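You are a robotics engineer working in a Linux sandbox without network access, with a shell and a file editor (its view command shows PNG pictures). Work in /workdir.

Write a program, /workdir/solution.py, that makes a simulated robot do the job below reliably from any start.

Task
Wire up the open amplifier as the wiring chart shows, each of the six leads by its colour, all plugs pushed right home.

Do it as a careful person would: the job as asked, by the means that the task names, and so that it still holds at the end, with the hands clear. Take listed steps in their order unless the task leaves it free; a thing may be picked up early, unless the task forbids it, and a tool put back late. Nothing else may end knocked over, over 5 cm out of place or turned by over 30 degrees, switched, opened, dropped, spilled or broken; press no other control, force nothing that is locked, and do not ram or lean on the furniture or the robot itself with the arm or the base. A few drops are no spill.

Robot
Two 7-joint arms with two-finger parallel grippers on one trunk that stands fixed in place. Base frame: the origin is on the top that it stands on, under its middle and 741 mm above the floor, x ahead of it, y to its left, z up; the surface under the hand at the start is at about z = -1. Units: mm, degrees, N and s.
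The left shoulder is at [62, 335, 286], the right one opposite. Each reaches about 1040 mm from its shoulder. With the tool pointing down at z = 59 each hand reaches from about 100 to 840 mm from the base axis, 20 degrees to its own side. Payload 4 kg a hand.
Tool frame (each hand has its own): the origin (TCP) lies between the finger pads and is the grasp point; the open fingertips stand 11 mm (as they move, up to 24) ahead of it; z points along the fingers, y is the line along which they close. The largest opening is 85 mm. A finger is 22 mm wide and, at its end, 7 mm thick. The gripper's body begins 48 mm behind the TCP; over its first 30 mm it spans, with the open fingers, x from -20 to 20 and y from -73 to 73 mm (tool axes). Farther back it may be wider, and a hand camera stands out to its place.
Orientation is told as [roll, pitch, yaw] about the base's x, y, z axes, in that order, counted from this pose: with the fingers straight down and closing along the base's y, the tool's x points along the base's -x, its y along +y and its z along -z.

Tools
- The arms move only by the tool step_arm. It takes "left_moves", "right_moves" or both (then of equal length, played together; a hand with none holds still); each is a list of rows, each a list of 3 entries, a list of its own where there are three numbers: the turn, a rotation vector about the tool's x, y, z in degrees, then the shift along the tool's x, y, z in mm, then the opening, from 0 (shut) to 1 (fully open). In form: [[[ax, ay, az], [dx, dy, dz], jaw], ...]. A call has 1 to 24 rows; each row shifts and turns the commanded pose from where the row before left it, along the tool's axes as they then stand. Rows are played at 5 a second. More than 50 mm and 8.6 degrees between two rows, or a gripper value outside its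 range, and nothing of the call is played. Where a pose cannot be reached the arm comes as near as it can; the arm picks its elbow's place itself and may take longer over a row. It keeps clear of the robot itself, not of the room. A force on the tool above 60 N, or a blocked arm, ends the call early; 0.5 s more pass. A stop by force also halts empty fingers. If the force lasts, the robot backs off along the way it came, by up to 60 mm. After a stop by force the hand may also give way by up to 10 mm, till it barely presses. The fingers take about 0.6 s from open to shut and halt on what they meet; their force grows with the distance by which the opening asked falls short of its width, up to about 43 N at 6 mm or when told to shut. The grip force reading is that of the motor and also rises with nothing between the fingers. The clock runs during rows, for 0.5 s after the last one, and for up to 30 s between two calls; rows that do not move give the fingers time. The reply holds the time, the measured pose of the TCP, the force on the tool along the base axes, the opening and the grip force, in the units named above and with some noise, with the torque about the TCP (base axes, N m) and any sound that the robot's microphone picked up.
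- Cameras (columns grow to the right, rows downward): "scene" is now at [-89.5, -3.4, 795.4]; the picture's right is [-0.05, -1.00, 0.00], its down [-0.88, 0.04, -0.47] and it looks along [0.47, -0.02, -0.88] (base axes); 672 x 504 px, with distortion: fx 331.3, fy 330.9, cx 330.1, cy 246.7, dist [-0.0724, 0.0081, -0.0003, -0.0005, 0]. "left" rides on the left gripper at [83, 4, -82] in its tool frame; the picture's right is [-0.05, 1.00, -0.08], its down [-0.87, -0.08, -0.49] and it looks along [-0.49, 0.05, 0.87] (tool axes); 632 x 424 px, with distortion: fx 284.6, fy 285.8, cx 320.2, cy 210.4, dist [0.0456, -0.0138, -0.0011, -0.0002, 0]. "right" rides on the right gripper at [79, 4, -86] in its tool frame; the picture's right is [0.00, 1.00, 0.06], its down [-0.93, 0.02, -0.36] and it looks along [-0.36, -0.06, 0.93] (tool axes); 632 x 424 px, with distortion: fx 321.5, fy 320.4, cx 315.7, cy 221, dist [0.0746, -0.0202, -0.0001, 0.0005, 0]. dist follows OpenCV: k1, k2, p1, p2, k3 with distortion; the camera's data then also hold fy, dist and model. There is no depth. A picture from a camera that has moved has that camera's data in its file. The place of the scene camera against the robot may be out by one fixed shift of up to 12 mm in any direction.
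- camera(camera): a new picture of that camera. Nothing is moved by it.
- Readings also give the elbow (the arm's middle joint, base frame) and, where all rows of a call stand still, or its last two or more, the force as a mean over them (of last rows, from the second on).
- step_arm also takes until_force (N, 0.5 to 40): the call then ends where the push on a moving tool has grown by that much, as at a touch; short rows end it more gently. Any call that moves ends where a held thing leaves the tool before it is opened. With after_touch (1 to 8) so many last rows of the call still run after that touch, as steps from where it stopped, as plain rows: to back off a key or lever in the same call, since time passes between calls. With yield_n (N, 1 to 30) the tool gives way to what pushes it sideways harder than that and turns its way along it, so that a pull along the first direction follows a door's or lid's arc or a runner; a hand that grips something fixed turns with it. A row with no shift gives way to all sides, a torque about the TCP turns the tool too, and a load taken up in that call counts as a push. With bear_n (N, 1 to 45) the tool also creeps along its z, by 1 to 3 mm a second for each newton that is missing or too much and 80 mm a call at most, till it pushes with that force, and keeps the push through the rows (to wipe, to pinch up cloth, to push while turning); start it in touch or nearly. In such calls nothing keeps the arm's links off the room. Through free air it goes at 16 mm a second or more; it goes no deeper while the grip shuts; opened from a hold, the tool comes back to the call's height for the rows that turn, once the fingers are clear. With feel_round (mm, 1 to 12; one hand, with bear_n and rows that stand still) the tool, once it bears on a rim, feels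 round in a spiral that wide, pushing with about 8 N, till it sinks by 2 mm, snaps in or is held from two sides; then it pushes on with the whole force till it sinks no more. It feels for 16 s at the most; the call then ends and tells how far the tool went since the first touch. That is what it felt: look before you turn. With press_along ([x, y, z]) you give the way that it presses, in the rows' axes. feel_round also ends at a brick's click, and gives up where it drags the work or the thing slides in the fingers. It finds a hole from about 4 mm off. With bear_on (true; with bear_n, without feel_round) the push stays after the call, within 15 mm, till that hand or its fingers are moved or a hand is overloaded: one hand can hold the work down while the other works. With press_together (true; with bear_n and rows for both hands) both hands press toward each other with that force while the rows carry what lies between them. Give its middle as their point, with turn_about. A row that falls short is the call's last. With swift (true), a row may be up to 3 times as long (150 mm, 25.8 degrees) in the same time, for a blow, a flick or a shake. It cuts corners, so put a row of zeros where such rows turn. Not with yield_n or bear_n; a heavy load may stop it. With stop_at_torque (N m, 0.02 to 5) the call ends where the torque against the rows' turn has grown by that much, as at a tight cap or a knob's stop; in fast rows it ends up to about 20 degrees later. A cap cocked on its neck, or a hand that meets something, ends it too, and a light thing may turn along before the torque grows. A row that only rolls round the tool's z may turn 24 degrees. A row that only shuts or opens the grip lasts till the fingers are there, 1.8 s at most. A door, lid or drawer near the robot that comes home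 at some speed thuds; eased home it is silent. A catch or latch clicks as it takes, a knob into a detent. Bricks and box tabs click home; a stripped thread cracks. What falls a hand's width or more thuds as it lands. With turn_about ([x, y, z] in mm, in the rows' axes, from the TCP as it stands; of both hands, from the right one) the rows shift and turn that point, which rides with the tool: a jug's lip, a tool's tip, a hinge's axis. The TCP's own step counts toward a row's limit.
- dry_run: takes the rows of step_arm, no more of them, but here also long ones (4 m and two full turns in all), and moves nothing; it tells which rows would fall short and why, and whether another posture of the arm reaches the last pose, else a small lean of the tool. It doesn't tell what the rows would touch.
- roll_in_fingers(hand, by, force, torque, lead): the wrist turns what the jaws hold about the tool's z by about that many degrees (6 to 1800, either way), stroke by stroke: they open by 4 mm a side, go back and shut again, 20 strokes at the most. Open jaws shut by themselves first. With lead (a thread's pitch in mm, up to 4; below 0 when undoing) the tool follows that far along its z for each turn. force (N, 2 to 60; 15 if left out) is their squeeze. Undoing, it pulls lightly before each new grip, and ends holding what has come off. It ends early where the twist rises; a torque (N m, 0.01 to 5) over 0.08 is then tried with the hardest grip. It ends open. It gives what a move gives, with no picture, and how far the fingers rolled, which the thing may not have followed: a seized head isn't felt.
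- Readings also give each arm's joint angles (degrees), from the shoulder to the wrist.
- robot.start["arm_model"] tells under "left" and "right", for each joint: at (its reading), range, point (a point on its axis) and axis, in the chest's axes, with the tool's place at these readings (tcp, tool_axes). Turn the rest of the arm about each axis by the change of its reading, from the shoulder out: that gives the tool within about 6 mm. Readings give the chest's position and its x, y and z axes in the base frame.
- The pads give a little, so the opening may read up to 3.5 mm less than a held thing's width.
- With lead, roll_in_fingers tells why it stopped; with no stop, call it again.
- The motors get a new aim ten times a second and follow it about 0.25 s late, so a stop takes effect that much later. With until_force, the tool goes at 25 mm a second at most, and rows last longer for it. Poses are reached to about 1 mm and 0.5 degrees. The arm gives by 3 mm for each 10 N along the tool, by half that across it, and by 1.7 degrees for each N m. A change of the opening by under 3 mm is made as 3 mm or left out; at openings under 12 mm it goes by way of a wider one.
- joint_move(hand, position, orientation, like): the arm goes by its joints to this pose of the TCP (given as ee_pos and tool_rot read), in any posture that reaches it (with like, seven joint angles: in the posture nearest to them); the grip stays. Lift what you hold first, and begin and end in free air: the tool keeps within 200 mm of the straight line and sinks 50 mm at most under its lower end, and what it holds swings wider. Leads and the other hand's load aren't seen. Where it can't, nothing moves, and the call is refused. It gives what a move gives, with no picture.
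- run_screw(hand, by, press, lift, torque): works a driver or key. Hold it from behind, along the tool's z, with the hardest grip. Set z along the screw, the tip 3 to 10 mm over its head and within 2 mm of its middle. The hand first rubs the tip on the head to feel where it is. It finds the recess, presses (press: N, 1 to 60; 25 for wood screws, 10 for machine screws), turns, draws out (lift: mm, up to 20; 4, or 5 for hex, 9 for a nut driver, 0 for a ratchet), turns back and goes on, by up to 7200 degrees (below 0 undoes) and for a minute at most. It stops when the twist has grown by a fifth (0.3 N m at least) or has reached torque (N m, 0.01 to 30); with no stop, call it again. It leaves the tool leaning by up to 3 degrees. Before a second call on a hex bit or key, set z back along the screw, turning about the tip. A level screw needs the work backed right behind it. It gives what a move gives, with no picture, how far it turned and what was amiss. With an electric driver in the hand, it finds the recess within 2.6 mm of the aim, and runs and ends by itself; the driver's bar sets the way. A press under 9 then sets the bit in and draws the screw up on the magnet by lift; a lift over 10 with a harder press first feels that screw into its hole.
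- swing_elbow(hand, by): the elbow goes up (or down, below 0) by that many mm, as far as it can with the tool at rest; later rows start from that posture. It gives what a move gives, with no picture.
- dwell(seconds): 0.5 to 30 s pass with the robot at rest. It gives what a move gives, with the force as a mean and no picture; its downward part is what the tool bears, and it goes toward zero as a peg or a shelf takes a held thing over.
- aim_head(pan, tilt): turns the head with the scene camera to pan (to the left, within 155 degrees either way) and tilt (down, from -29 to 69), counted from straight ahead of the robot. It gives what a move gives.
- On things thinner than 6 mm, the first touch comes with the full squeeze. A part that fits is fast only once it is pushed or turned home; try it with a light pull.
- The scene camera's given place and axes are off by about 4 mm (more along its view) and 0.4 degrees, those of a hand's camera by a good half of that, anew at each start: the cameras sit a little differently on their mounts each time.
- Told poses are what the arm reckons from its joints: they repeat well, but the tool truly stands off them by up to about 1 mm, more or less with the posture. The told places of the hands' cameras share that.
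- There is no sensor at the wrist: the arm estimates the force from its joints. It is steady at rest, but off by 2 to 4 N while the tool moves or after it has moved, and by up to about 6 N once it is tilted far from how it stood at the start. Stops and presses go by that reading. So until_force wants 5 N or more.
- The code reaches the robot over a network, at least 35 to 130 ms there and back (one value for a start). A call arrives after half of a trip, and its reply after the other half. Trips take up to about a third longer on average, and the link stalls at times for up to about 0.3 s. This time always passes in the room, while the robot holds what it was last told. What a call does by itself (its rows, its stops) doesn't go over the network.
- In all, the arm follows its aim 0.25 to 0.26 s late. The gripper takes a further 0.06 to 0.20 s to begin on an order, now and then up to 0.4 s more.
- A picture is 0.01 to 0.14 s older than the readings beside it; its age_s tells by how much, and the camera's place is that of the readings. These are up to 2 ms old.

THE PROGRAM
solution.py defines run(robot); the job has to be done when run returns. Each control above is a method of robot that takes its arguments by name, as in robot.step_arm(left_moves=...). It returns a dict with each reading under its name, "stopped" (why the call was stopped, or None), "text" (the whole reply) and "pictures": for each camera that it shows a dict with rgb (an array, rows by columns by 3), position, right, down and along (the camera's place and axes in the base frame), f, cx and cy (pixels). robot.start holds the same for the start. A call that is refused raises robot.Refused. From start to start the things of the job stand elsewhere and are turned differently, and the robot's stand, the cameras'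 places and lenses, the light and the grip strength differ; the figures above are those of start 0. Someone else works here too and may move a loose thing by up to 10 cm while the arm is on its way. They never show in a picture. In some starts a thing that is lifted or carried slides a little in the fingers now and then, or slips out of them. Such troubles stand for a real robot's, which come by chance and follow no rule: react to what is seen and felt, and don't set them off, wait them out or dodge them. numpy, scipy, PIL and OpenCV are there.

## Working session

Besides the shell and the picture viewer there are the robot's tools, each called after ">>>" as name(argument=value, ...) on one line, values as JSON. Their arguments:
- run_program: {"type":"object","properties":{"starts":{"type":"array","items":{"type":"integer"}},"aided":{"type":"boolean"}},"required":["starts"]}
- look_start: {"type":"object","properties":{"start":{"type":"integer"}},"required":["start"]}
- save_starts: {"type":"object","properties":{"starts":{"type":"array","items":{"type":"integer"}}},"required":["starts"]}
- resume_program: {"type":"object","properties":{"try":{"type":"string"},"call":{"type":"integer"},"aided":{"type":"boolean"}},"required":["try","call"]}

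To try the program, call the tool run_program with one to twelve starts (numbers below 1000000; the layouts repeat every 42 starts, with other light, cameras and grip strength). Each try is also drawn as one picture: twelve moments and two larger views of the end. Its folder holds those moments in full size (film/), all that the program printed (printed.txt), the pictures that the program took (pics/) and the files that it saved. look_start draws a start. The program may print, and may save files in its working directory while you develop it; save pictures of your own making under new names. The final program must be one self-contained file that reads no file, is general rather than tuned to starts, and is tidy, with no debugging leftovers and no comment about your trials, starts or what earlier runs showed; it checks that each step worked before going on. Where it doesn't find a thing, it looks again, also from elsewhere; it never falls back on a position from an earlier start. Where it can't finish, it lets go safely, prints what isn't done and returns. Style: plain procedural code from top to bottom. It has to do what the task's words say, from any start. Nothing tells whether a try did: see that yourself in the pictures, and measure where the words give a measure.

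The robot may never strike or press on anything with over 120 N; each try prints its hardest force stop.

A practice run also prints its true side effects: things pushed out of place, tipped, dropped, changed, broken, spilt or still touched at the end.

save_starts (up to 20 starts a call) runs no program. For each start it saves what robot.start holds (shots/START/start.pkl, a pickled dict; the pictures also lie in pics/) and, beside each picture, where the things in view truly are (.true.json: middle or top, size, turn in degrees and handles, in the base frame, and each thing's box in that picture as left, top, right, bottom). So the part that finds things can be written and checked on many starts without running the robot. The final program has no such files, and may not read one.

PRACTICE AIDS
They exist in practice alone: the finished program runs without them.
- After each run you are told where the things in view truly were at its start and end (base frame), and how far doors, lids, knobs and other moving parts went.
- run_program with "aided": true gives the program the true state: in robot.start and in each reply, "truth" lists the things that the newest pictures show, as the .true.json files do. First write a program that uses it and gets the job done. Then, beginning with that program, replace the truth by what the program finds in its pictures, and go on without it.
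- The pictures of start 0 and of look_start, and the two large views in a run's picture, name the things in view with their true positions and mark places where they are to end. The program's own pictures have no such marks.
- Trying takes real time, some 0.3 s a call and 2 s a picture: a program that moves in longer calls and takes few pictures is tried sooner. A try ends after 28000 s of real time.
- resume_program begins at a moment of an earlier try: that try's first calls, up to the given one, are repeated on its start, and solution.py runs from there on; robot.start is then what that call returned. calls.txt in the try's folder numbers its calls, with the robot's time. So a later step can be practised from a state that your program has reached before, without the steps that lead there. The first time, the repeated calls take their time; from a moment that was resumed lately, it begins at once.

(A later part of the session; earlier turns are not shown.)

```bash
cd /workdir && ls && wc src/*.py dev/*.py && cat src/00_head.py src/10_arm.py
```

```text
__pycache__
dev
pics
runs
shots
solution.py
src
start0
   116    611   4250 src/00_head.py
   224   1627  11494 src/10_arm.py
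   149    896   6747 src/20_move.py
   348   2317  18116 src/30_see.py
   186   1217   9968 src/40_plan.py
   294   1603  12747 src/50_job.py
    51    135   2698 dev/base.py
    19     63   1263 dev/cam.py
    66    275   4151 dev/dbg.py
    14     35    777 dev/e1.py
    34     61   1691 dev/e2.py
    22     43    948 dev/e3.py
    23     76   1458 dev/e4.py
    16     19    844 dev/e5.py
    32     78   2290 dev/feas.py
    63    203   3206 dev/g1.py
    38     78   2325 dev/kin.py
    89    213   5023 dev/lib.py
    15     40    659 dev/mont.py
    12     25    490 dev/off.py
    18     36   1130 dev/t1.py
    29     61   2024 dev/t2.py
    19     85   1474 dev/t3.py
    22     99   1790 dev/t3b.py
    28     87   1619 dev/t4.py
    30    126   2011 dev/t5.py
    23     84   1559 dev/t6.py
  1980  10193 102752 total
"""Wire up the open amplifier as its wiring chart shows.

The hand cameras survey the amplifier, read the chart and find the leads.  A plug that lies on the bench is taken with
the hand leaning toward its cord, so that a quarter turn stands it upright over its socket; where that grip is out of
reach, the plug is first laid down in a better place.  A plug counts as home once its snap is heard and it bears firmly.
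Lengths are in mm, joint angles and leans in degrees, other angles in radians.
"""
from types import SimpleNamespace

import cv2
import numpy as np
from scipy import ndimage
from scipy.optimize import least_squares, linear_sum_assignment
from scipy.spatial.transform import Rotation

HANDS = ("right", "left")
UP = np.array([0.0, 0.0, 1.0])
TOOL_DOWN = np.diag([-1.0, 1.0, -1.0])
FULL_GAP = 85.0
FINGERTIP = 23.5
PAD_HALF_WIDTH = 11.0

# The amplifier at its nominal size, from its middle: (toward its back, toward its left); heights are above the bench.
SOCKET_NAMES = ("PLAYER OUT", "TONE IN", "TONE OUT", "POWER IN", "POWER DC", "POWER A", "POWER B",
                "MAINS AC", "SUPPLY AC", "SUPPLY DC", "SPEAKERS A", "SPEAKERS B")
SOCKETS = np.array([(-60, 120), (-60, 56), (-60, 10), (-72, -46), (-28, -46), (-60, -88), (-60, -130),
                    (28, 85), (28, 25), (28, -25), (28, -83), (28, -127)], float)
JACK_SOCKETS = (0, 1, 2, 3)
SOCKET_HEIGHT = 44.0
CASE_HALF = np.array([105.0, 160.0])
BOARDS = (((-95, -5, 90, 150), (50, 70, 135)), ((-95, -5, -15, 80), (35, 110, 60)),
          ((-95, -5, -150, -25), (140, 35, 35)), ((5, 95, 60, 150), (80, 80, 85)),
          ((5, 95, -50, 50), (130, 95, 35)), ((5, 95, -150, -60), (40, 42, 50)))
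CASE_PARTS = (((-105, 105, -160, 160), 36), ((-117, -105, -140, -50), 27), ((37, 93, 84, 142), 65),
              ((63, 79, 31, 47), 51), ((63, 79, -47, -31), 51))
# The chart draws the amplifier to scale; this is its sheet in the same measure.
CHART_SHEET = (-110, 135, -175, 175)

# A plug at its nominal size.  Its place is the middle of the face that the pin stands on, its axis points along the pin.
PLUG_RADIUS = 6.4
PLUG_BODY = 25.0
PLUG_SLEEVE = 7.5
CORD_LENGTH = 212.0
LOOP_HEIGHT = 160.0

# All that the program knows of the robot and the bench.
W = SimpleNamespace()


# ---------------------------------------------------------------- geometry

def unit(v):
    v = np.asarray(v, float)
    return v / np.maximum(np.linalg.norm(v, axis=-1, keepdims=True), 1e-9)


def norm(v):
    return np.linalg.norm(v, axis=-1)


def turn(axis, angle):
    """Rotation matrices about one axis by an array of angles."""
    k = np.cross(np.eye(3), axis)
    angle = np.asarray(angle, float)[..., None, None]
    return np.eye(3) + np.sin(angle) * k + (1 - np.cos(angle)) * (k @ k)


def rotvec(R):
    return Rotation.from_matrix(R).as_rotvec()


def heading(angle):
    return np.stack([np.cos(angle), np.sin(angle), np.zeros(np.shape(angle))], -1)


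def at_height(xy, z):
    xy = np.asarray(xy, float)[..., :2]
    return np.concatenate([xy, np.broadcast_to(z, xy.shape[:-1])[..., None]], -1)


def grid(*axes):
    return np.stack(np.meshgrid(*axes, indexing="ij"), -1).astype(float)


def in_box(xy, box, margin=0.0):
    return ((xy[..., 0] > box[0] - margin) & (xy[..., 0] < box[1] + margin)
            & (xy[..., 1] > box[2] - margin) & (xy[..., 1] < box[3] + margin))


def segment_distance(points, a, b):
    a, b = np.asarray(a, float), np.asarray(b, float)
    t = np.clip((points - a) @ (b - a) / max((b - a) @ (b - a), 1e-9), 0, 1)
    return norm(points - a - t[..., None] * (b - a))


def disc(radius):
    size = 2 * int(round(radius)) + 1
    return cv2.getStructuringElement(cv2.MORPH_ELLIPSE, (size, size))


def from_amp(xy, height):
    """Base-frame points of nominal places on the amplifier."""
    return W.scale * at_height(xy, height) @ turn(UP, W.amp_yaw).T + at_height(W.amp_middle, W.bench)


def to_amp(points):
    return (np.asarray(points)[..., :2] - W.amp_middle) @ turn(UP, W.amp_yaw)[:2, :2] / W.scale


def socket_top(socket):
    return from_amp(SOCKETS[socket], SOCKET_HEIGHT)


def off_case(points):
    """How far points lie outside the amplifier's outline."""
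    return W.scale * norm(np.maximum(np.abs(to_amp(points)) - CASE_HALF, 0))


# ---------------------------------------------------------------- the arms' kinematics

def arm_model(start, hand):
    told = start["arm_model"][hand]
    arm = SimpleNamespace(at=np.array(told["at"]), axes=unit(told["axis"]), tool=np.array(told["tool_axes"]).T,
                          points=np.vstack([told["point"], told["tcp"]]) + start["chest position"])
    arm.low, arm.high = np.array(told["range"]).T + [[7, 7, 7, 16, 7, 6, 7], [-7, -7, -7, -4, -7, -6, -7]]
    arm.signs = np.array([np.sign(arm.axes[i] @ (arm.points[i + 1] - arm.points[i])) for i in (0, 2, 4, 6)])
    upright, _, arm.upright_tool = forward(arm, np.zeros(7))
    arm.shoulder = np.array([upright[0, 0], upright[0, 1], upright[1, 2]])
    arm.lengths = np.diff(upright[1::2, 2])
    return arm


def forward(arm, q):
    """Points on the seven joints and the TCP, the joints' axes and the tool's axes, for an array of postures."""
    q = np.asarray(q, float)
    R = np.broadcast_to(np.eye(3), q.shape[:-1] + (3, 3))
    points, axes = [np.broadcast_to(arm.points[0], q.shape[:-1] + (3,))], []
    for i in range(7):
        axes.append(R @ arm.axes[i])
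        R = R @ turn(arm.axes[i], np.radians(q[..., i] - arm.at[i]))
        points.append(points[-1] + R @ (arm.points[i + 1] - arm.points[i]))
    return np.stack(points, -2), np.stack(axes, -2), R @ arm.tool


def inverse(arm, p, R, swing):
    """Postures for an array of poses, with the elbow swung by that angle from its highest place."""
    upper, fore, hand = arm.lengths
    wrist = p - hand * R[..., 2] - arm.shoulder
    reach = np.clip(norm(wrist), 120, upper + fore - 0.1)[..., None]
    out = unit(wrist)
    high = unit(UP - out * out[..., 2:])
    side = high * np.cos(swing) + np.cross(out, high) * np.sin(swing)
    along = (upper ** 2 + reach ** 2 - fore ** 2) / (2 * reach)
    elbow = along * out + np.sqrt(upper ** 2 - along ** 2) * side
    frame, q = np.eye(3), []
    for link in (elbow / upper, (reach * out - elbow) / fore, R[..., 2]):
        local = np.einsum("...ji,...j->...i", frame, link)
        q += [np.arctan2(local[..., 1], local[..., 0]), np.arccos(np.clip(local[..., 2], -1, 1))]
        frame = frame @ turn(UP, q[-2]) @ turn([0.0, 1.0, 0.0], q[-1])
    rest = np.swapaxes(frame, -1, -2) @ R @ arm.upright_tool.T
    q = np.degrees(np.stack(q + [np.arctan2(rest[..., 1, 0], rest[..., 0, 0])], -1))
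    q[..., ::2] *= arm.signs
    return q


def other(hand):
    return HANDS[1 - HANDS.index(hand)]


def joints(hand):
    return np.array(W.reading[hand + "_joint angles"])


def measured_pose(hand):
    R = Rotation.from_euler("xyz", W.reading[hand + "_tool_rot"], degrees=True).as_matrix() @ TOOL_DOWN
    return np.array(W.reading[hand + "_ee_pos"]), R


def rest_posture(hand):
    """Folded up beside the work."""
    return np.array([-12, -8, 0, 76, 0, 106, 120] if hand == "right" else [-35, -8, 0, 76, 0, 106, -120], float)


# ---------------------------------------------------------------- clearances

CELL = 2.0
MAP_CORNER = np.array([-300.0, -800.0])
MAP_XY = grid(np.arange(560), np.arange(950)) * CELL + MAP_CORNER
MAST = (((0, 0, 0), (0, 0, 50), 50), ((-80, 0, 100), (45, 0, 100), 36), ((0, 0, 100), (-140, 0, 800), 30),
        ((-130, 0, 800), (-110, 0, 820), 80))
ROBOT_PARTS = (((-135, 79, -27, 27), 115), ((-150, 15, -27, 27), 800), ((-10, 118, 262, 398), 25),
               ((-10, 118, -398, -262), 25))


def cells(points):
    index = np.rint((np.asarray(points)[..., :2] - MAP_CORNER) / CELL).astype(int)
    return np.clip(index[..., 0], 0, MAP_XY.shape[0] - 1), np.clip(index[..., 1], 0, MAP_XY.shape[1] - 1)


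def update_heights():
    """Maps of how high things stand above the bench: as they are, and widened for the hand and for the arm."""
    height = np.where(W.clutter, 40, 0).astype(np.float32)
    for foot, top in (((0, 0), 115), (W.arm["left"].shoulder[:2], 340), (W.arm["right"].shoulder[:2], 340)):
        height[norm(MAP_XY - foot) < 55] = top
    for box, top in ROBOT_PARTS:
        height = np.maximum(height, top * in_box(MAP_XY, box), dtype=np.float32)
    local = to_amp(MAP_XY)
    near = in_box(local, CASE_PARTS[0][0], 60)
    local, tops, loops = local[near], height[near], np.zeros(near.sum())
    for box, top in CASE_PARTS:
        tops[in_box(local, box)] = top * W.scale
    for socket, place in enumerate(SOCKETS):
        tops[np.abs(local - place).max(-1) < 9.5] = SOCKET_HEIGHT * W.scale
        if socket in W.seated:
            tops[norm(local - place) < 7] = (SOCKET_HEIGHT + PLUG_BODY) * W.scale
            tops[norm(local - place) < 4] = (SOCKET_HEIGHT + PLUG_BODY + PLUG_SLEEVE + 2) * W.scale
            loops[norm(local - place) < 40] = LOOP_HEIGHT
    height[near] = tops
    behind, beside = np.moveaxis((MAP_XY - W.chart.foot) @ turn(UP, W.chart.yaw)[:2, :2], -1, 0)
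    half_width = CHART_SHEET[3] * W.chart.scale + 4
    stands = (behind > -4) & ((np.abs(beside) < half_width) | (beside < -half_width - 200))
    height[stands] = np.minimum(10 + (behind[stands] + 4) / np.tan(W.chart.lean), 275)
    height[behind > 190] = 2000
    W.heights = [cv2.dilate(height, disc(reach / CELL)) for reach in (2, 8, 46)]
    W.loops = np.zeros_like(height)
    W.loops[near] = loops


def box_points(x, y, z, spacing):
    """Points on the faces of a box that is given by its three ranges."""
    axes = [np.linspace(a, b, max(2, int(np.ceil(abs(b - a) / spacing)) + 1)) for a, b in (x, y, z)]
    inner = np.zeros([len(a) for a in axes], bool)
    inner[1:-1, 1:-1, 1:-1] = True
    return grid(*axes)[~inner]


def hand_points(hand, gap):
    """Points on the two fingertips and on the rest of the hand, in the tool's frame."""
    half = gap / 2
    tip = np.vstack([box_points((-11, 11), (half, half + 7), (18, FINGERTIP), 6),
                     box_points((-11, 11), (half, half + 12), (-11, 14), 8)])
    links = np.vstack([box_points((-16, 16), (half + 3, half + 24), (-34, -16), 16),
                       box_points((-19, 19), (7, 54 + half / 2), (-78, -50), 16)])
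    x, y, z = W.camera_mount[hand]
    ring = grid(np.radians(np.arange(0, 360, 24)), (-98, -116, -134, -152, -175, -200)).reshape(-1, 2)
    body = [links, links * [1, -1, 1], 39 * heading(ring[:, 0]) + ring[:, 1:] * UP,
            box_points((-56, -40), (-16, 16), (-120, -77), 16), box_points((56, 72), (-46, 46), (-165, -128), 16),
            box_points((x - 10, x + 14), (y - 20, y + 20), (z - 22, z + 5), 14)]
    return np.vstack([tip, tip * [1, -1, 1]]), np.vstack(body)


def hand_clearance(hand, p, R, gap):
    """For an array of poses: the free height under the fingertips (the bare bench aside), under the rest of the hand,
    and over the loops of the leads that are plugged in."""
    tips, body = (p[:, None] + points @ np.swapaxes(R, 1, 2) - W.bench * UP for points in hand_points(hand, gap))
    under = W.heights[0][cells(tips)]
    whole = np.concatenate([tips[:, ::8], body], 1)
    return ((tips[..., 2] - np.where(under > 0, under, -100)).min(1), (body[..., 2] - W.heights[1][cells(body)]).min(1),
            (whole[..., 2] - W.loops[cells(whole)]).min(1))


def arm_balls(points):
    """Middles and radii of balls along the arm, from the upper arm to the fingers."""
    links = ((1, 3, 0.5, 50), (1, 3, 0.75, 50), (1, 3, 1.0, 55), (3, 5, 0.25, 48), (3, 5, 0.5, 45), (3, 5, 0.75, 45),
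             (5, 7, 0.0, 52), (5, 7, 0.2, 44), (5, 7, 0.38, 42), (5, 7, 0.55, 58), (5, 7, 0.78, 56), (5, 7, 1.0, 24))
    balls = np.stack([points[..., a, :] * (1 - t) + points[..., b, :] * t for a, b, t, _ in links], -2)
    return balls, np.array([link[3] for link in links])


def robot_gaps(hand, points, other_posture):
    """How far each ball of the arm is from the mast, from the other arm and from the arm's own base."""
    balls, radii = arm_balls(points)
    far = forward(W.arm[other(hand)], other_posture)[0]
    rods = MAST + ((far[0] * [1, 1, 0], far[1], 55), (far[1], far[3], 55), (far[3], far[5], 50), (far[5], far[7], 75))
    gaps = np.min([segment_distance(balls, a, b) - radius for a, b, radius in rods], 0)
    shoulder = W.arm[hand].shoulder
    gaps[..., 5:] = np.minimum(gaps[..., 5:], segment_distance(balls[..., 5:, :], shoulder * [1, 1, 0], shoulder) - 55)
    return gaps - radii


def arm_clearance(hand, q, other_posture):
    """The least distance of the arm from the robot and from the room, for an array of postures."""
    points = forward(W.arm[hand], q)[0]
    balls, radii = arm_balls(points)
    above = (balls[..., 2] - W.bench - W.heights[2][cells(balls)] - 0.6 * radii)[..., :9]
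    beside = balls[..., 1] - min(W.arm["right"].shoulder[1] - 110, W.amp_middle[1] - 650)
    return np.min([gaps.min(-1) for gaps in (robot_gaps(hand, points, other_posture), above, beside)], 0)


def postures(hand, p, R):
    """The best posture for each pose and its cost, which is infinite where there is no clear one."""
    arm = W.arm[hand]
    best, least = np.zeros((len(p), 7)), np.full(len(p), np.inf)
    for swing in (0.0, 0.35, -0.35, 0.7, -0.7):
        todo = np.flatnonzero(least > 2 * abs(swing) + 0.3)
        q = inverse(arm, p[todo], R[todo], swing)
        room = np.minimum(q - arm.low, arm.high - q).min(-1)
        todo, q, room = todo[room > 0], q[room > 0], room[room > 0]
        clear = arm_clearance(hand, q, rest_posture(other(hand)))
        cost = (2 * abs(swing) + 2 * np.maximum(1 - room / 12, 0) + 2 * np.maximum(1 - clear / 40, 0)
                + 2 * np.maximum(1 - q[:, 5] / 20, 0) + np.where(clear > 8, 0, np.inf))
        better = cost < least[todo]
        best[todo[better]], least[todo[better]] = q[better], cost[better]
    return best, least


def stand_off(p, R):
    """Where the hand comes from, and goes back to, when it works at a pose."""
    return p - 40 * R[..., 2] + 30 * UP


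def rate_poses(hand, p, R, gap):
    """Postures and costs of poses at the work: the arm reaches them from their stand-offs, and the hand is clear."""
    q, cost = postures(hand, p, R)
    for ok in np.array_split(np.flatnonzero(np.isfinite(cost)), 1 + len(p) // 2000):
        tips, body, loops = hand_clearance(hand, p[ok], R[ok], gap)
        cost[ok] += np.where((tips > 0) & (body > 3), 2 * np.maximum(1 - body / 18, 0) - np.minimum(loops, 0) / 60, np.inf)
        ok = ok[np.isfinite(cost[ok])]
        back = stand_off(p[ok], R[ok])
        back_q, back_cost = postures(hand, back, R[ok])
        clear = (np.abs(back_q - q[ok]).max(-1) < 100) & (np.minimum(*hand_clearance(hand, back, R[ok], gap)[:2]) > 0)
        cost[ok] += np.where(clear, 0.3 * back_cost, np.inf)
    return q, cost


def grip_pose(point, axis, side, lean, flip=1.0, depth=5.6):
    """Tool poses that pinch a rod at a point with the corners of the pads.

    The hand stands on the given side of the rod and leans back from square by the given angle, away from where the
    axis points.  With flip = 1 its camera is on the side that the axis points to.
    """
    lean = np.radians(np.asarray(lean, float))[..., None]
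    z = np.sin(lean) * axis - np.cos(lean) * side
    across = np.cos(lean) * axis + np.sin(lean) * side
    x = np.asarray(flip)[..., None] * across
    slant = np.maximum(np.abs(lean), 1e-3)
    chord_middle = (np.minimum(depth / np.tan(slant), 2 * PAD_HALF_WIDTH) - depth * np.tan(slant)) / 2
    way = np.where(lean < 0, -1, 1)
    corner = point - way * chord_middle * axis - depth * side
    return corner + way * PAD_HALF_WIDTH * across - FINGERTIP * z, np.stack([x, np.cross(z, x), z], -1)
```

```bash
cd /workdir && cat src/20_move.py src/40_plan.py
```

```text
# ---------------------------------------------------------------- moving

def order(control, **arguments):
    """One call to the robot.  Keeps its readings and sounds, and tells whether it ran through."""
    W.reading = control(**arguments)
    W.sounds += " " + str(W.reading.get("heard", ""))
    return not W.reading["stopped"] and "out of reach" not in W.reading["text"]


def rows_along(hand, poses, stride, most_turn=8.3):
    rows = []
    p, R = measured_pose(hand)
    for next_p, next_R in poses:
        spin = rotvec(R.T @ next_R)
        count = max(1, int(np.ceil(max(norm(next_p - p) / stride, np.degrees(norm(spin)) / most_turn))))
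        for i in range(count):
            axes = R @ Rotation.from_rotvec(spin * i / count).as_matrix()
            rows.append([np.degrees(spin / count).tolist(), ((next_p - p) @ axes / count).tolist(),
                         W.gap[hand] / FULL_GAP])
        p, R = next_p, next_R
    return rows


def in_reach(hand, poses):
    try:
        return "fall short" not in W.robot.dry_run(**{hand + "_moves": rows_along(hand, poses, 1000, 180)})["text"]
    except W.robot.Refused:
        return False


def follow(hand, poses, stride=40.0, **stops):
    rows = rows_along(hand, poses, stride)
    return all(order(W.robot.step_arm, **{hand + "_moves": rows[i:i + 24]}, **stops) for i in range(0, len(rows), 24))


def shift(hand, by, stride=20.0, **stops):
    p, R = measured_pose(hand)
    return follow(hand, [(p + by, R)], stride, **stops)


def settle(hand, p, R, within=0.4):
    """Goes to a pose close by and takes out what friction in the joints leaves over."""
    for _ in range(4):
        if not follow(hand, [(p, R)], 15.0):
            return False
        if norm((measured_pose(hand)[0] - p)[:2]) < within:
            break
    return True


def set_gap(hand, gap):
    W.gap[hand] = gap
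    order(W.robot.step_arm, **{hand + "_moves": [[[0, 0, 0], [0, 0, 0], gap / FULL_GAP]]})
    return W.reading[hand + "_finger_gap"]


def path_is_clear(hand, path, headroom, over_loops):
    """Whether a run of postures keeps its distance from everything, or at least the distance that its ends have."""
    points, _, R = forward(W.arm[hand], path)
    tips, body, loops = hand_clearance(hand, points[:, -1], R, max(W.gap[hand], 13))
    lowest = points[:, -1, 2] - W.bench - FINGERTIP
    checks = ((arm_clearance(hand, path, joints(other(hand))), 6), (np.min([tips, body, lowest], 0), headroom),
              (loops, over_loops))
    return all(free.min() > min(wanted, free[0] - 3, free[-1] - 3) for free, wanted in checks)


def joint_path(hand, q):
    """A clear run of postures from the present one to q: straight if it can be, else by way of a third one."""
    arm, start = W.arm[hand], joints(hand)
    for attempt in range(250):
        via = np.clip((start + q) / 2 + W.random.normal(size=7) * min(attempt, 45), arm.low, arm.high)
        path = np.vstack([np.linspace(a, b, 2 + int(np.abs(b - a).max() / 5)) for a, b in ((start, via), (via, q))])
        if path_is_clear(hand, path, 30, 5):
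            return [start, via, q] if attempt else [start, q]
    return None


def swing_to(hand, start, q, goal=None):
    """Moves by the joints, in legs that are so short that the tool stays near a straight line."""
    points, _, R = forward(W.arm[hand], np.linspace(start, q, 12))
    track = points[:, -1]
    if segment_distance(track, track[0], track[-1]).max() > 130 or track[:, 2].min() < track[[0, -1], 2].min() - 30:
        return swing_to(hand, start, (start + q) / 2) and swing_to(hand, (start + q) / 2, q, goal)
    p, R = goal or (track[-1], R[-1])
    angles = Rotation.from_matrix(R @ TOOL_DOWN).as_euler("xyz", degrees=True)
    try:
        return order(W.robot.joint_move, hand=hand, position=p.tolist(), orientation=angles.tolist(), like=q.tolist())
    except W.robot.Refused:
        poses = list(zip(track, forward(W.arm[hand], np.linspace(start, q, 12))[2]))[1:-1] + [(p, R)]
        return in_reach(hand, poses) and follow(hand, poses)


def travel(hand, q, goal=None):
    """Brings an empty hand to a posture, or to a pose in about that posture."""
    path = joint_path(hand, q)
    return path is not None and all(swing_to(hand, a, b, goal if b is q else None) for a, b in zip(path, path[1:]))


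def rest(hand):
    return np.abs(joints(hand) - rest_posture(hand)).max() < 12 or travel(hand, rest_posture(hand))


def carry_path(hand, held, stations, goal_q, bulge):
    """Postures and poses that take a held point through stations, each a place and a share of the turn to goal_q.

    The place is kept to, the turn only as far as the joints allow.
    """
    arm, start = W.arm[hand], joints(hand)
    q, path, poses = start, [], []
    for (a, done), (b, due) in zip(stations, stations[1:]):
        count = int(np.ceil(max(norm(b - a) / 30, (due - done) * np.abs(goal_q - start).max() / 6, 1)))
        for t in np.linspace(0, 1, count + 1)[1:]:
            place, share = a + t * (b - a), done + t * (due - done)
            wanted = forward(arm, start + share * (goal_q - start) + np.sin(np.pi * share) * bulge)[2]
            for _ in range(3):
                points, axes, R = forward(arm, q)
                tip = points[-1] + R @ held
                slopes = np.hstack([np.cross(axes, tip - points[:-1]), 60 * axes]).T
                miss = np.r_[place - tip, 60 * rotvec(wanted @ R.T)]
                for _ in range(2):
                    next_q = q + np.degrees(slopes.T @ np.linalg.solve(slopes @ slopes.T + 40 * np.eye(6), miss))
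                    slopes = slopes * ((next_q > arm.low - 2) & (next_q < arm.high + 2))
                q = np.clip(next_q, arm.low - 2, arm.high + 2)
            path.append(q)
            poses.append((place - R @ held, R))
    return np.array(path), poses


def plan_carry(hand, held, stations, goal_q, goal_R):
    """Poses that bring a held point through stations and the tool to goal_R, or None where the arm can't do it."""
    for attempt in range(8):
        path, poses = carry_path(hand, held, stations, goal_q, W.random.normal(size=7) * min(8 * attempt, 22))
        if norm(rotvec(poses[-1][1].T @ goal_R)) < 0.1 and path_is_clear(hand, path, 4, -np.inf):
            poses[-1] = (stations[-1][0] - goal_R @ held, goal_R)
            if in_reach(hand, poses[::-(1 + len(poses) // 23)][::-1]):
                return poses
    return None


def withdraw(hand):
    """Takes an open hand back from the work, and up."""
    p, R = measured_pose(hand)
    back = stand_off(p, R)
    for rise in (90, 40, 0):
        poses = [(p - 25 * R[:, 2] + 4 * UP, R), (back, R), (back + rise * UP, R)]
        if not rise or in_reach(hand, poses):
            return follow(hand, poses, 16.0)


# ---------------------------------------------------------------- choosing grips and places

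LEANS = np.array([35.0, 40.0, 45.0, 50.0, 55.0])
SIDES = np.radians(np.arange(0, 360, 10))
WAYS = np.radians(np.arange(0, 360, 12))
GRIP_BACK = 19.3
LANDING_DISTANCE = 195.0


def opening(play=4.5):
    return 2 * (PLUG_RADIUS * W.scale + play)


def on_bench(xy):
    return at_height(xy, W.bench + PLUG_RADIUS * W.scale)


def open_sockets(colour):
    return [socket for socket in W.wiring[colour] if socket not in W.seated]


def anchor_of(colour):
    """The socket that a half-done lead hangs on, or None."""
    return next((socket for socket in W.wiring[colour] if socket in W.seated), None)


def loose_plugs(colour):
    anchor = anchor_of(colour)
    plugs = [plug for plug in W.plugs if plug.colour == colour
             and (anchor is None or norm(plug.face - socket_top(anchor)) < CORD_LENGTH + 50)]
    return sorted(plugs, key=lambda plug: -plug.score)[:len(open_sockets(colour))]


def crowding(hand, plug, p, R, gap):
    """The cost of the other plugs and cords that lie where the fingers come down."""
    tips = np.vstack([hand_points(hand, gap)[0], box_points((-11, 11), (-gap / 2, gap / 2), (14, FINGERTIP), 3)])
    tips = p[:, None] + tips @ np.swapaxes(R, 1, 2)
    low = tips[..., 2] < W.bench + 13
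    ground = W.ground[cells(tips)]
    cost = 12 * (low & (ground > 0) & (ground != ground_code(plug.colour))).sum(1) / np.maximum(low.sum(1), 1)
    for near in (near for colour in TINTS for near in loose_plugs(colour) if near is not plug):
        ends = (near.face - np.array([[3], [PLUG_BODY - 1]]) * W.scale * near.axis)[:, :2]
        room = np.where(low, segment_distance(tips[..., :2], *ends), np.inf).min(1)
        cost += np.where(room > 3.5, np.maximum(8.5 - room, 0), np.inf)
    return cost


def rate_picks(hand, plug, point, leans, flips):
    """For ways to take hold of a lead at a point: their postures, costs and the openings to come down with."""
    p, R = grip_pose(point, plug.axis, UP, leans, flips, point[2] - W.bench - 0.8)
    q, cost = rate_poses(hand, p, R, opening())
    wide, narrow = crowding(hand, plug, p, R, opening()), crowding(hand, plug, p, R, opening(2)) + 1
    failed = sum(3.0 * (np.abs(leans - lean) < 8) + 1 for who, where, lean in W.failures
                 if who == hand and norm(where - point) < 12)
    return q, cost + np.minimum(wide, narrow) + failed, np.where(wide <= narrow, opening(), opening(2))


def rate_insertions(hand, socket):
    """Postures and costs, by lean and side, of holding a plug in a socket."""
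    g = grid(LEANS, SIDES).reshape(-1, 2)
    p, R = grip_pose(socket_top(socket) + GRIP_BACK * W.scale * UP, -UP, heading(g[:, 1]), g[:, 0])
    q, cost = rate_poses(hand, p, R, opening())
    return q.reshape(len(LEANS), -1, 7), cost.reshape(len(LEANS), -1)


def rate_lies(points, axes, onward):
    """The cost of taking a plug from each of some places on the bench, given what follows for each hand and lean."""
    least = np.full(len(points), np.inf)
    for hand in HANDS:
        for k in np.argsort(onward[hand]):
            todo = np.flatnonzero(least > onward[hand][k] + 0.3)
            if len(todo):
                cost = rate_poses(hand, *grip_pose(points[todo], axes[todo], UP, LEANS[k]), opening())[1]
                least[todo] = np.minimum(least[todo], cost + onward[hand][k])
    return least


def ground_cost(colour, points):
    """How badly patches of points (the last axis but one) are taken up by other things."""
    ground = W.ground[cells(points)]
    blocked = (W.heights[1][cells(points)] > 0) | (ground == FOREIGN)
    return (15 * blocked + 30 * ((ground > 0) & (ground != ground_code(colour))) + (ground == UNSEEN)).mean(-1)


def rate_landings(colour, first, second):
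    """For each way out from the first socket, the cost of laying the lead's other plug on the bench there."""
    g = grid(WAYS, (115, 135, 155), (-0.35, 0.35)).reshape(-1, 3)
    W.seated[first] = colour
    update_heights()
    lies = rate_lies(on_bench(socket_top(first) + W.scale * g[:, 1:2] * heading(g[:, 0])), heading(g[:, 0] + g[:, 2]),
                     {hand: rate_insertions(hand, second)[1].min(1) for hand in HANDS})
    del W.seated[first]
    update_heights()
    strip = plug_points(socket_top(first), heading(WAYS), grid(np.arange(84, 226, 3), np.arange(-36, 37, 3)).reshape(-1, 2))
    drape = plug_points(socket_top(first), heading(WAYS), grid(np.arange(10, 130, 5), (-10, 10)).reshape(-1, 2))
    return (np.minimum(lies, 14).reshape(len(WAYS), -1).mean(1) + ground_cost(colour, strip)
            + 8 * (W.loops[cells(drape)] > 0).mean(1))


def deliveries(colour):
    """For each hand and lean, the ways to put a plug of this lead into a socket, the cheapest first."""
    sockets, anchor = open_sockets(colour), anchor_of(colour)
    found = {hand: [[] for _ in LEANS] for hand in HANDS}
    for socket in sockets:
        if anchor is None:
            by_way = (rate_landings(colour, socket, sum(sockets) - socket)
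                      + 2.5 * np.maximum(np.cos(SIDES[:, None] - WAYS) + 0.5, 0))
            extra, ways = by_way.min(1), WAYS[by_way.argmin(1)]
        else:
            extra = 1.5 * np.maximum(heading(SIDES) @ unit(socket_top(anchor) - socket_top(socket)), 0)
            ways = [None] * len(SIDES)
        for hand in HANDS:
            q, cost = rate_insertions(hand, socket)
            for k, j in np.argwhere(np.isfinite(cost)):
                R = grip_pose(np.zeros(3), -UP, heading(SIDES[j]), LEANS[k])[1]
                found[hand][k].append(SimpleNamespace(cost=cost[k, j] + extra[j], socket=socket, side=heading(SIDES[j]),
                                                      way=ways[j], q=q[k, j], R=R))
    return found


def ranked(options, q):
    """Deliveries with their costs from a posture, the cheapest first.  A tethered plug should be turned little."""
    costs = [option.cost + np.abs(option.q - q).max() / (80 if option.way is None else 160) for option in options]
    return [(costs[i], options[i]) for i in np.argsort(costs)]


def best_pick(colour, options):
    """The cheapest grip with which a plug of this lead goes straight into a socket, or None."""
    picks = []
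    for plug in loose_plugs(colour):
        for hand in HANDS:
            q, cost, gap = rate_picks(hand, plug, plug.face - GRIP_BACK * W.scale * plug.axis, LEANS, 1.0)
            for k in np.flatnonzero(np.isfinite(cost)):
                if options[hand][k]:
                    onward = ranked(options[hand][k], q[k])
                    picks.append(SimpleNamespace(cost=cost[k] + onward[0][0] + 12 * max(1.65 - plug.score, 0), hand=hand,
                                                 plug=plug, back=GRIP_BACK, lean=LEANS[k], flip=1.0, q=q[k], gap=gap[k],
                                                 onward=[option for _, option in onward]))
    return min(picks, key=lambda pick: pick.cost, default=None)


def rate_new_lies(plug, options):
    """Places and headings near a plug to which it may be moved, with the cost of going on from there."""
    turns = np.radians(np.arange(0, 360, 20))
    xy = grid(np.arange(-200, 201, 25), np.arange(-200, 201, 25)).reshape(-1, 2)
    points = on_bench(plug.face[:2] + xy[norm(xy) <= 200])
    lane = np.linspace(plug.face - 12 * plug.axis, points, 40, axis=1)
    points = points[(W.heights[0][cells(lane[:, 2:])] < 30).all(1) & (W.ground[cells(points)] >= BARE)]
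    points, axes = np.repeat(points, len(turns), 0), np.tile(heading(turns), (len(points), 1))
    cost = norm(points - plug.face) / 120
    cost += ground_cost(plug.colour, plug_points(points, axes, grid(range(-36, 40, 4), range(-24, 25, 4)).reshape(-1, 2)))
    for near in (near for near in loose_plugs(plug.colour) if near is not plug):
        cost += np.maximum(70 - norm(points - near.face + 12 * near.axis), 0) / 8
    if anchor_of(plug.colour) is not None:
        span = (points - 14 * axes - socket_top(anchor_of(plug.colour))) * [1, 1, 0]
        bend = 1 - (unit(span) * axes).sum(1)
        cost += np.where(27 + np.hypot(norm(span), 80) + 25 * bend < CORD_LENGTH * W.scale, bend, np.inf)
    onward = {hand: np.array([min((option.cost for option in by_lean), default=np.inf) for by_lean in options[hand]])
              for hand in HANDS}
    ok = cost < 8
    lies = np.full(len(points), np.inf)
    lies[ok] = rate_lies(points[ok], axes[ok], onward)
    capped = np.minimum(lies, lies.min(initial=99) + 8).reshape(-1, len(turns))
    return points, axes, cost + 0.5 * lies + 0.25 * (np.roll(capped, 1, 1) + np.roll(capped, -1, 1)).ravel()


def best_move(colour, options):
    """The cheapest way to lay a plug of this lead where it can be taken for its socket, or None."""
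    moves = []
    leans, flips = grid((-45, -25, 0, 25, 45), (1, -1)).reshape(-1, 2).T
    for plug in loose_plugs(colour):
        points, axes, onward = rate_new_lies(plug, options)
        best = [i for i in np.argsort(onward)[:150] if np.isfinite(onward[i])]
        for hand, back in ((hand, back) for hand in HANDS for back in (PLUG_BODY / 2,) if best):
            q, cost, gap = rate_picks(hand, plug, plug.face - back * W.scale * plug.axis, leans, flips)
            for k in np.flatnonzero(np.isfinite(cost)):
                p, R = grip_pose(points[best] + (GRIP_BACK - back) * axes[best], axes[best], UP, leans[k], flips[k])
                end_q, total = rate_poses(hand, p, R, opening())
                total += cost[k] + onward[best] + np.abs(end_q - q[k]).max(1) / 90
                targets = [(p[i], R[i], end_q[i]) for i in np.argsort(total)[:5] if np.isfinite(total[i])]
                if targets:
                    moves.append(SimpleNamespace(cost=total.min(), hand=hand, plug=plug, back=back, lean=leans[k],
                                                 flip=flips[k], q=q[k], gap=gap[k], onward=targets))
    return min(moves, key=lambda move: move.cost, default=None)
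```

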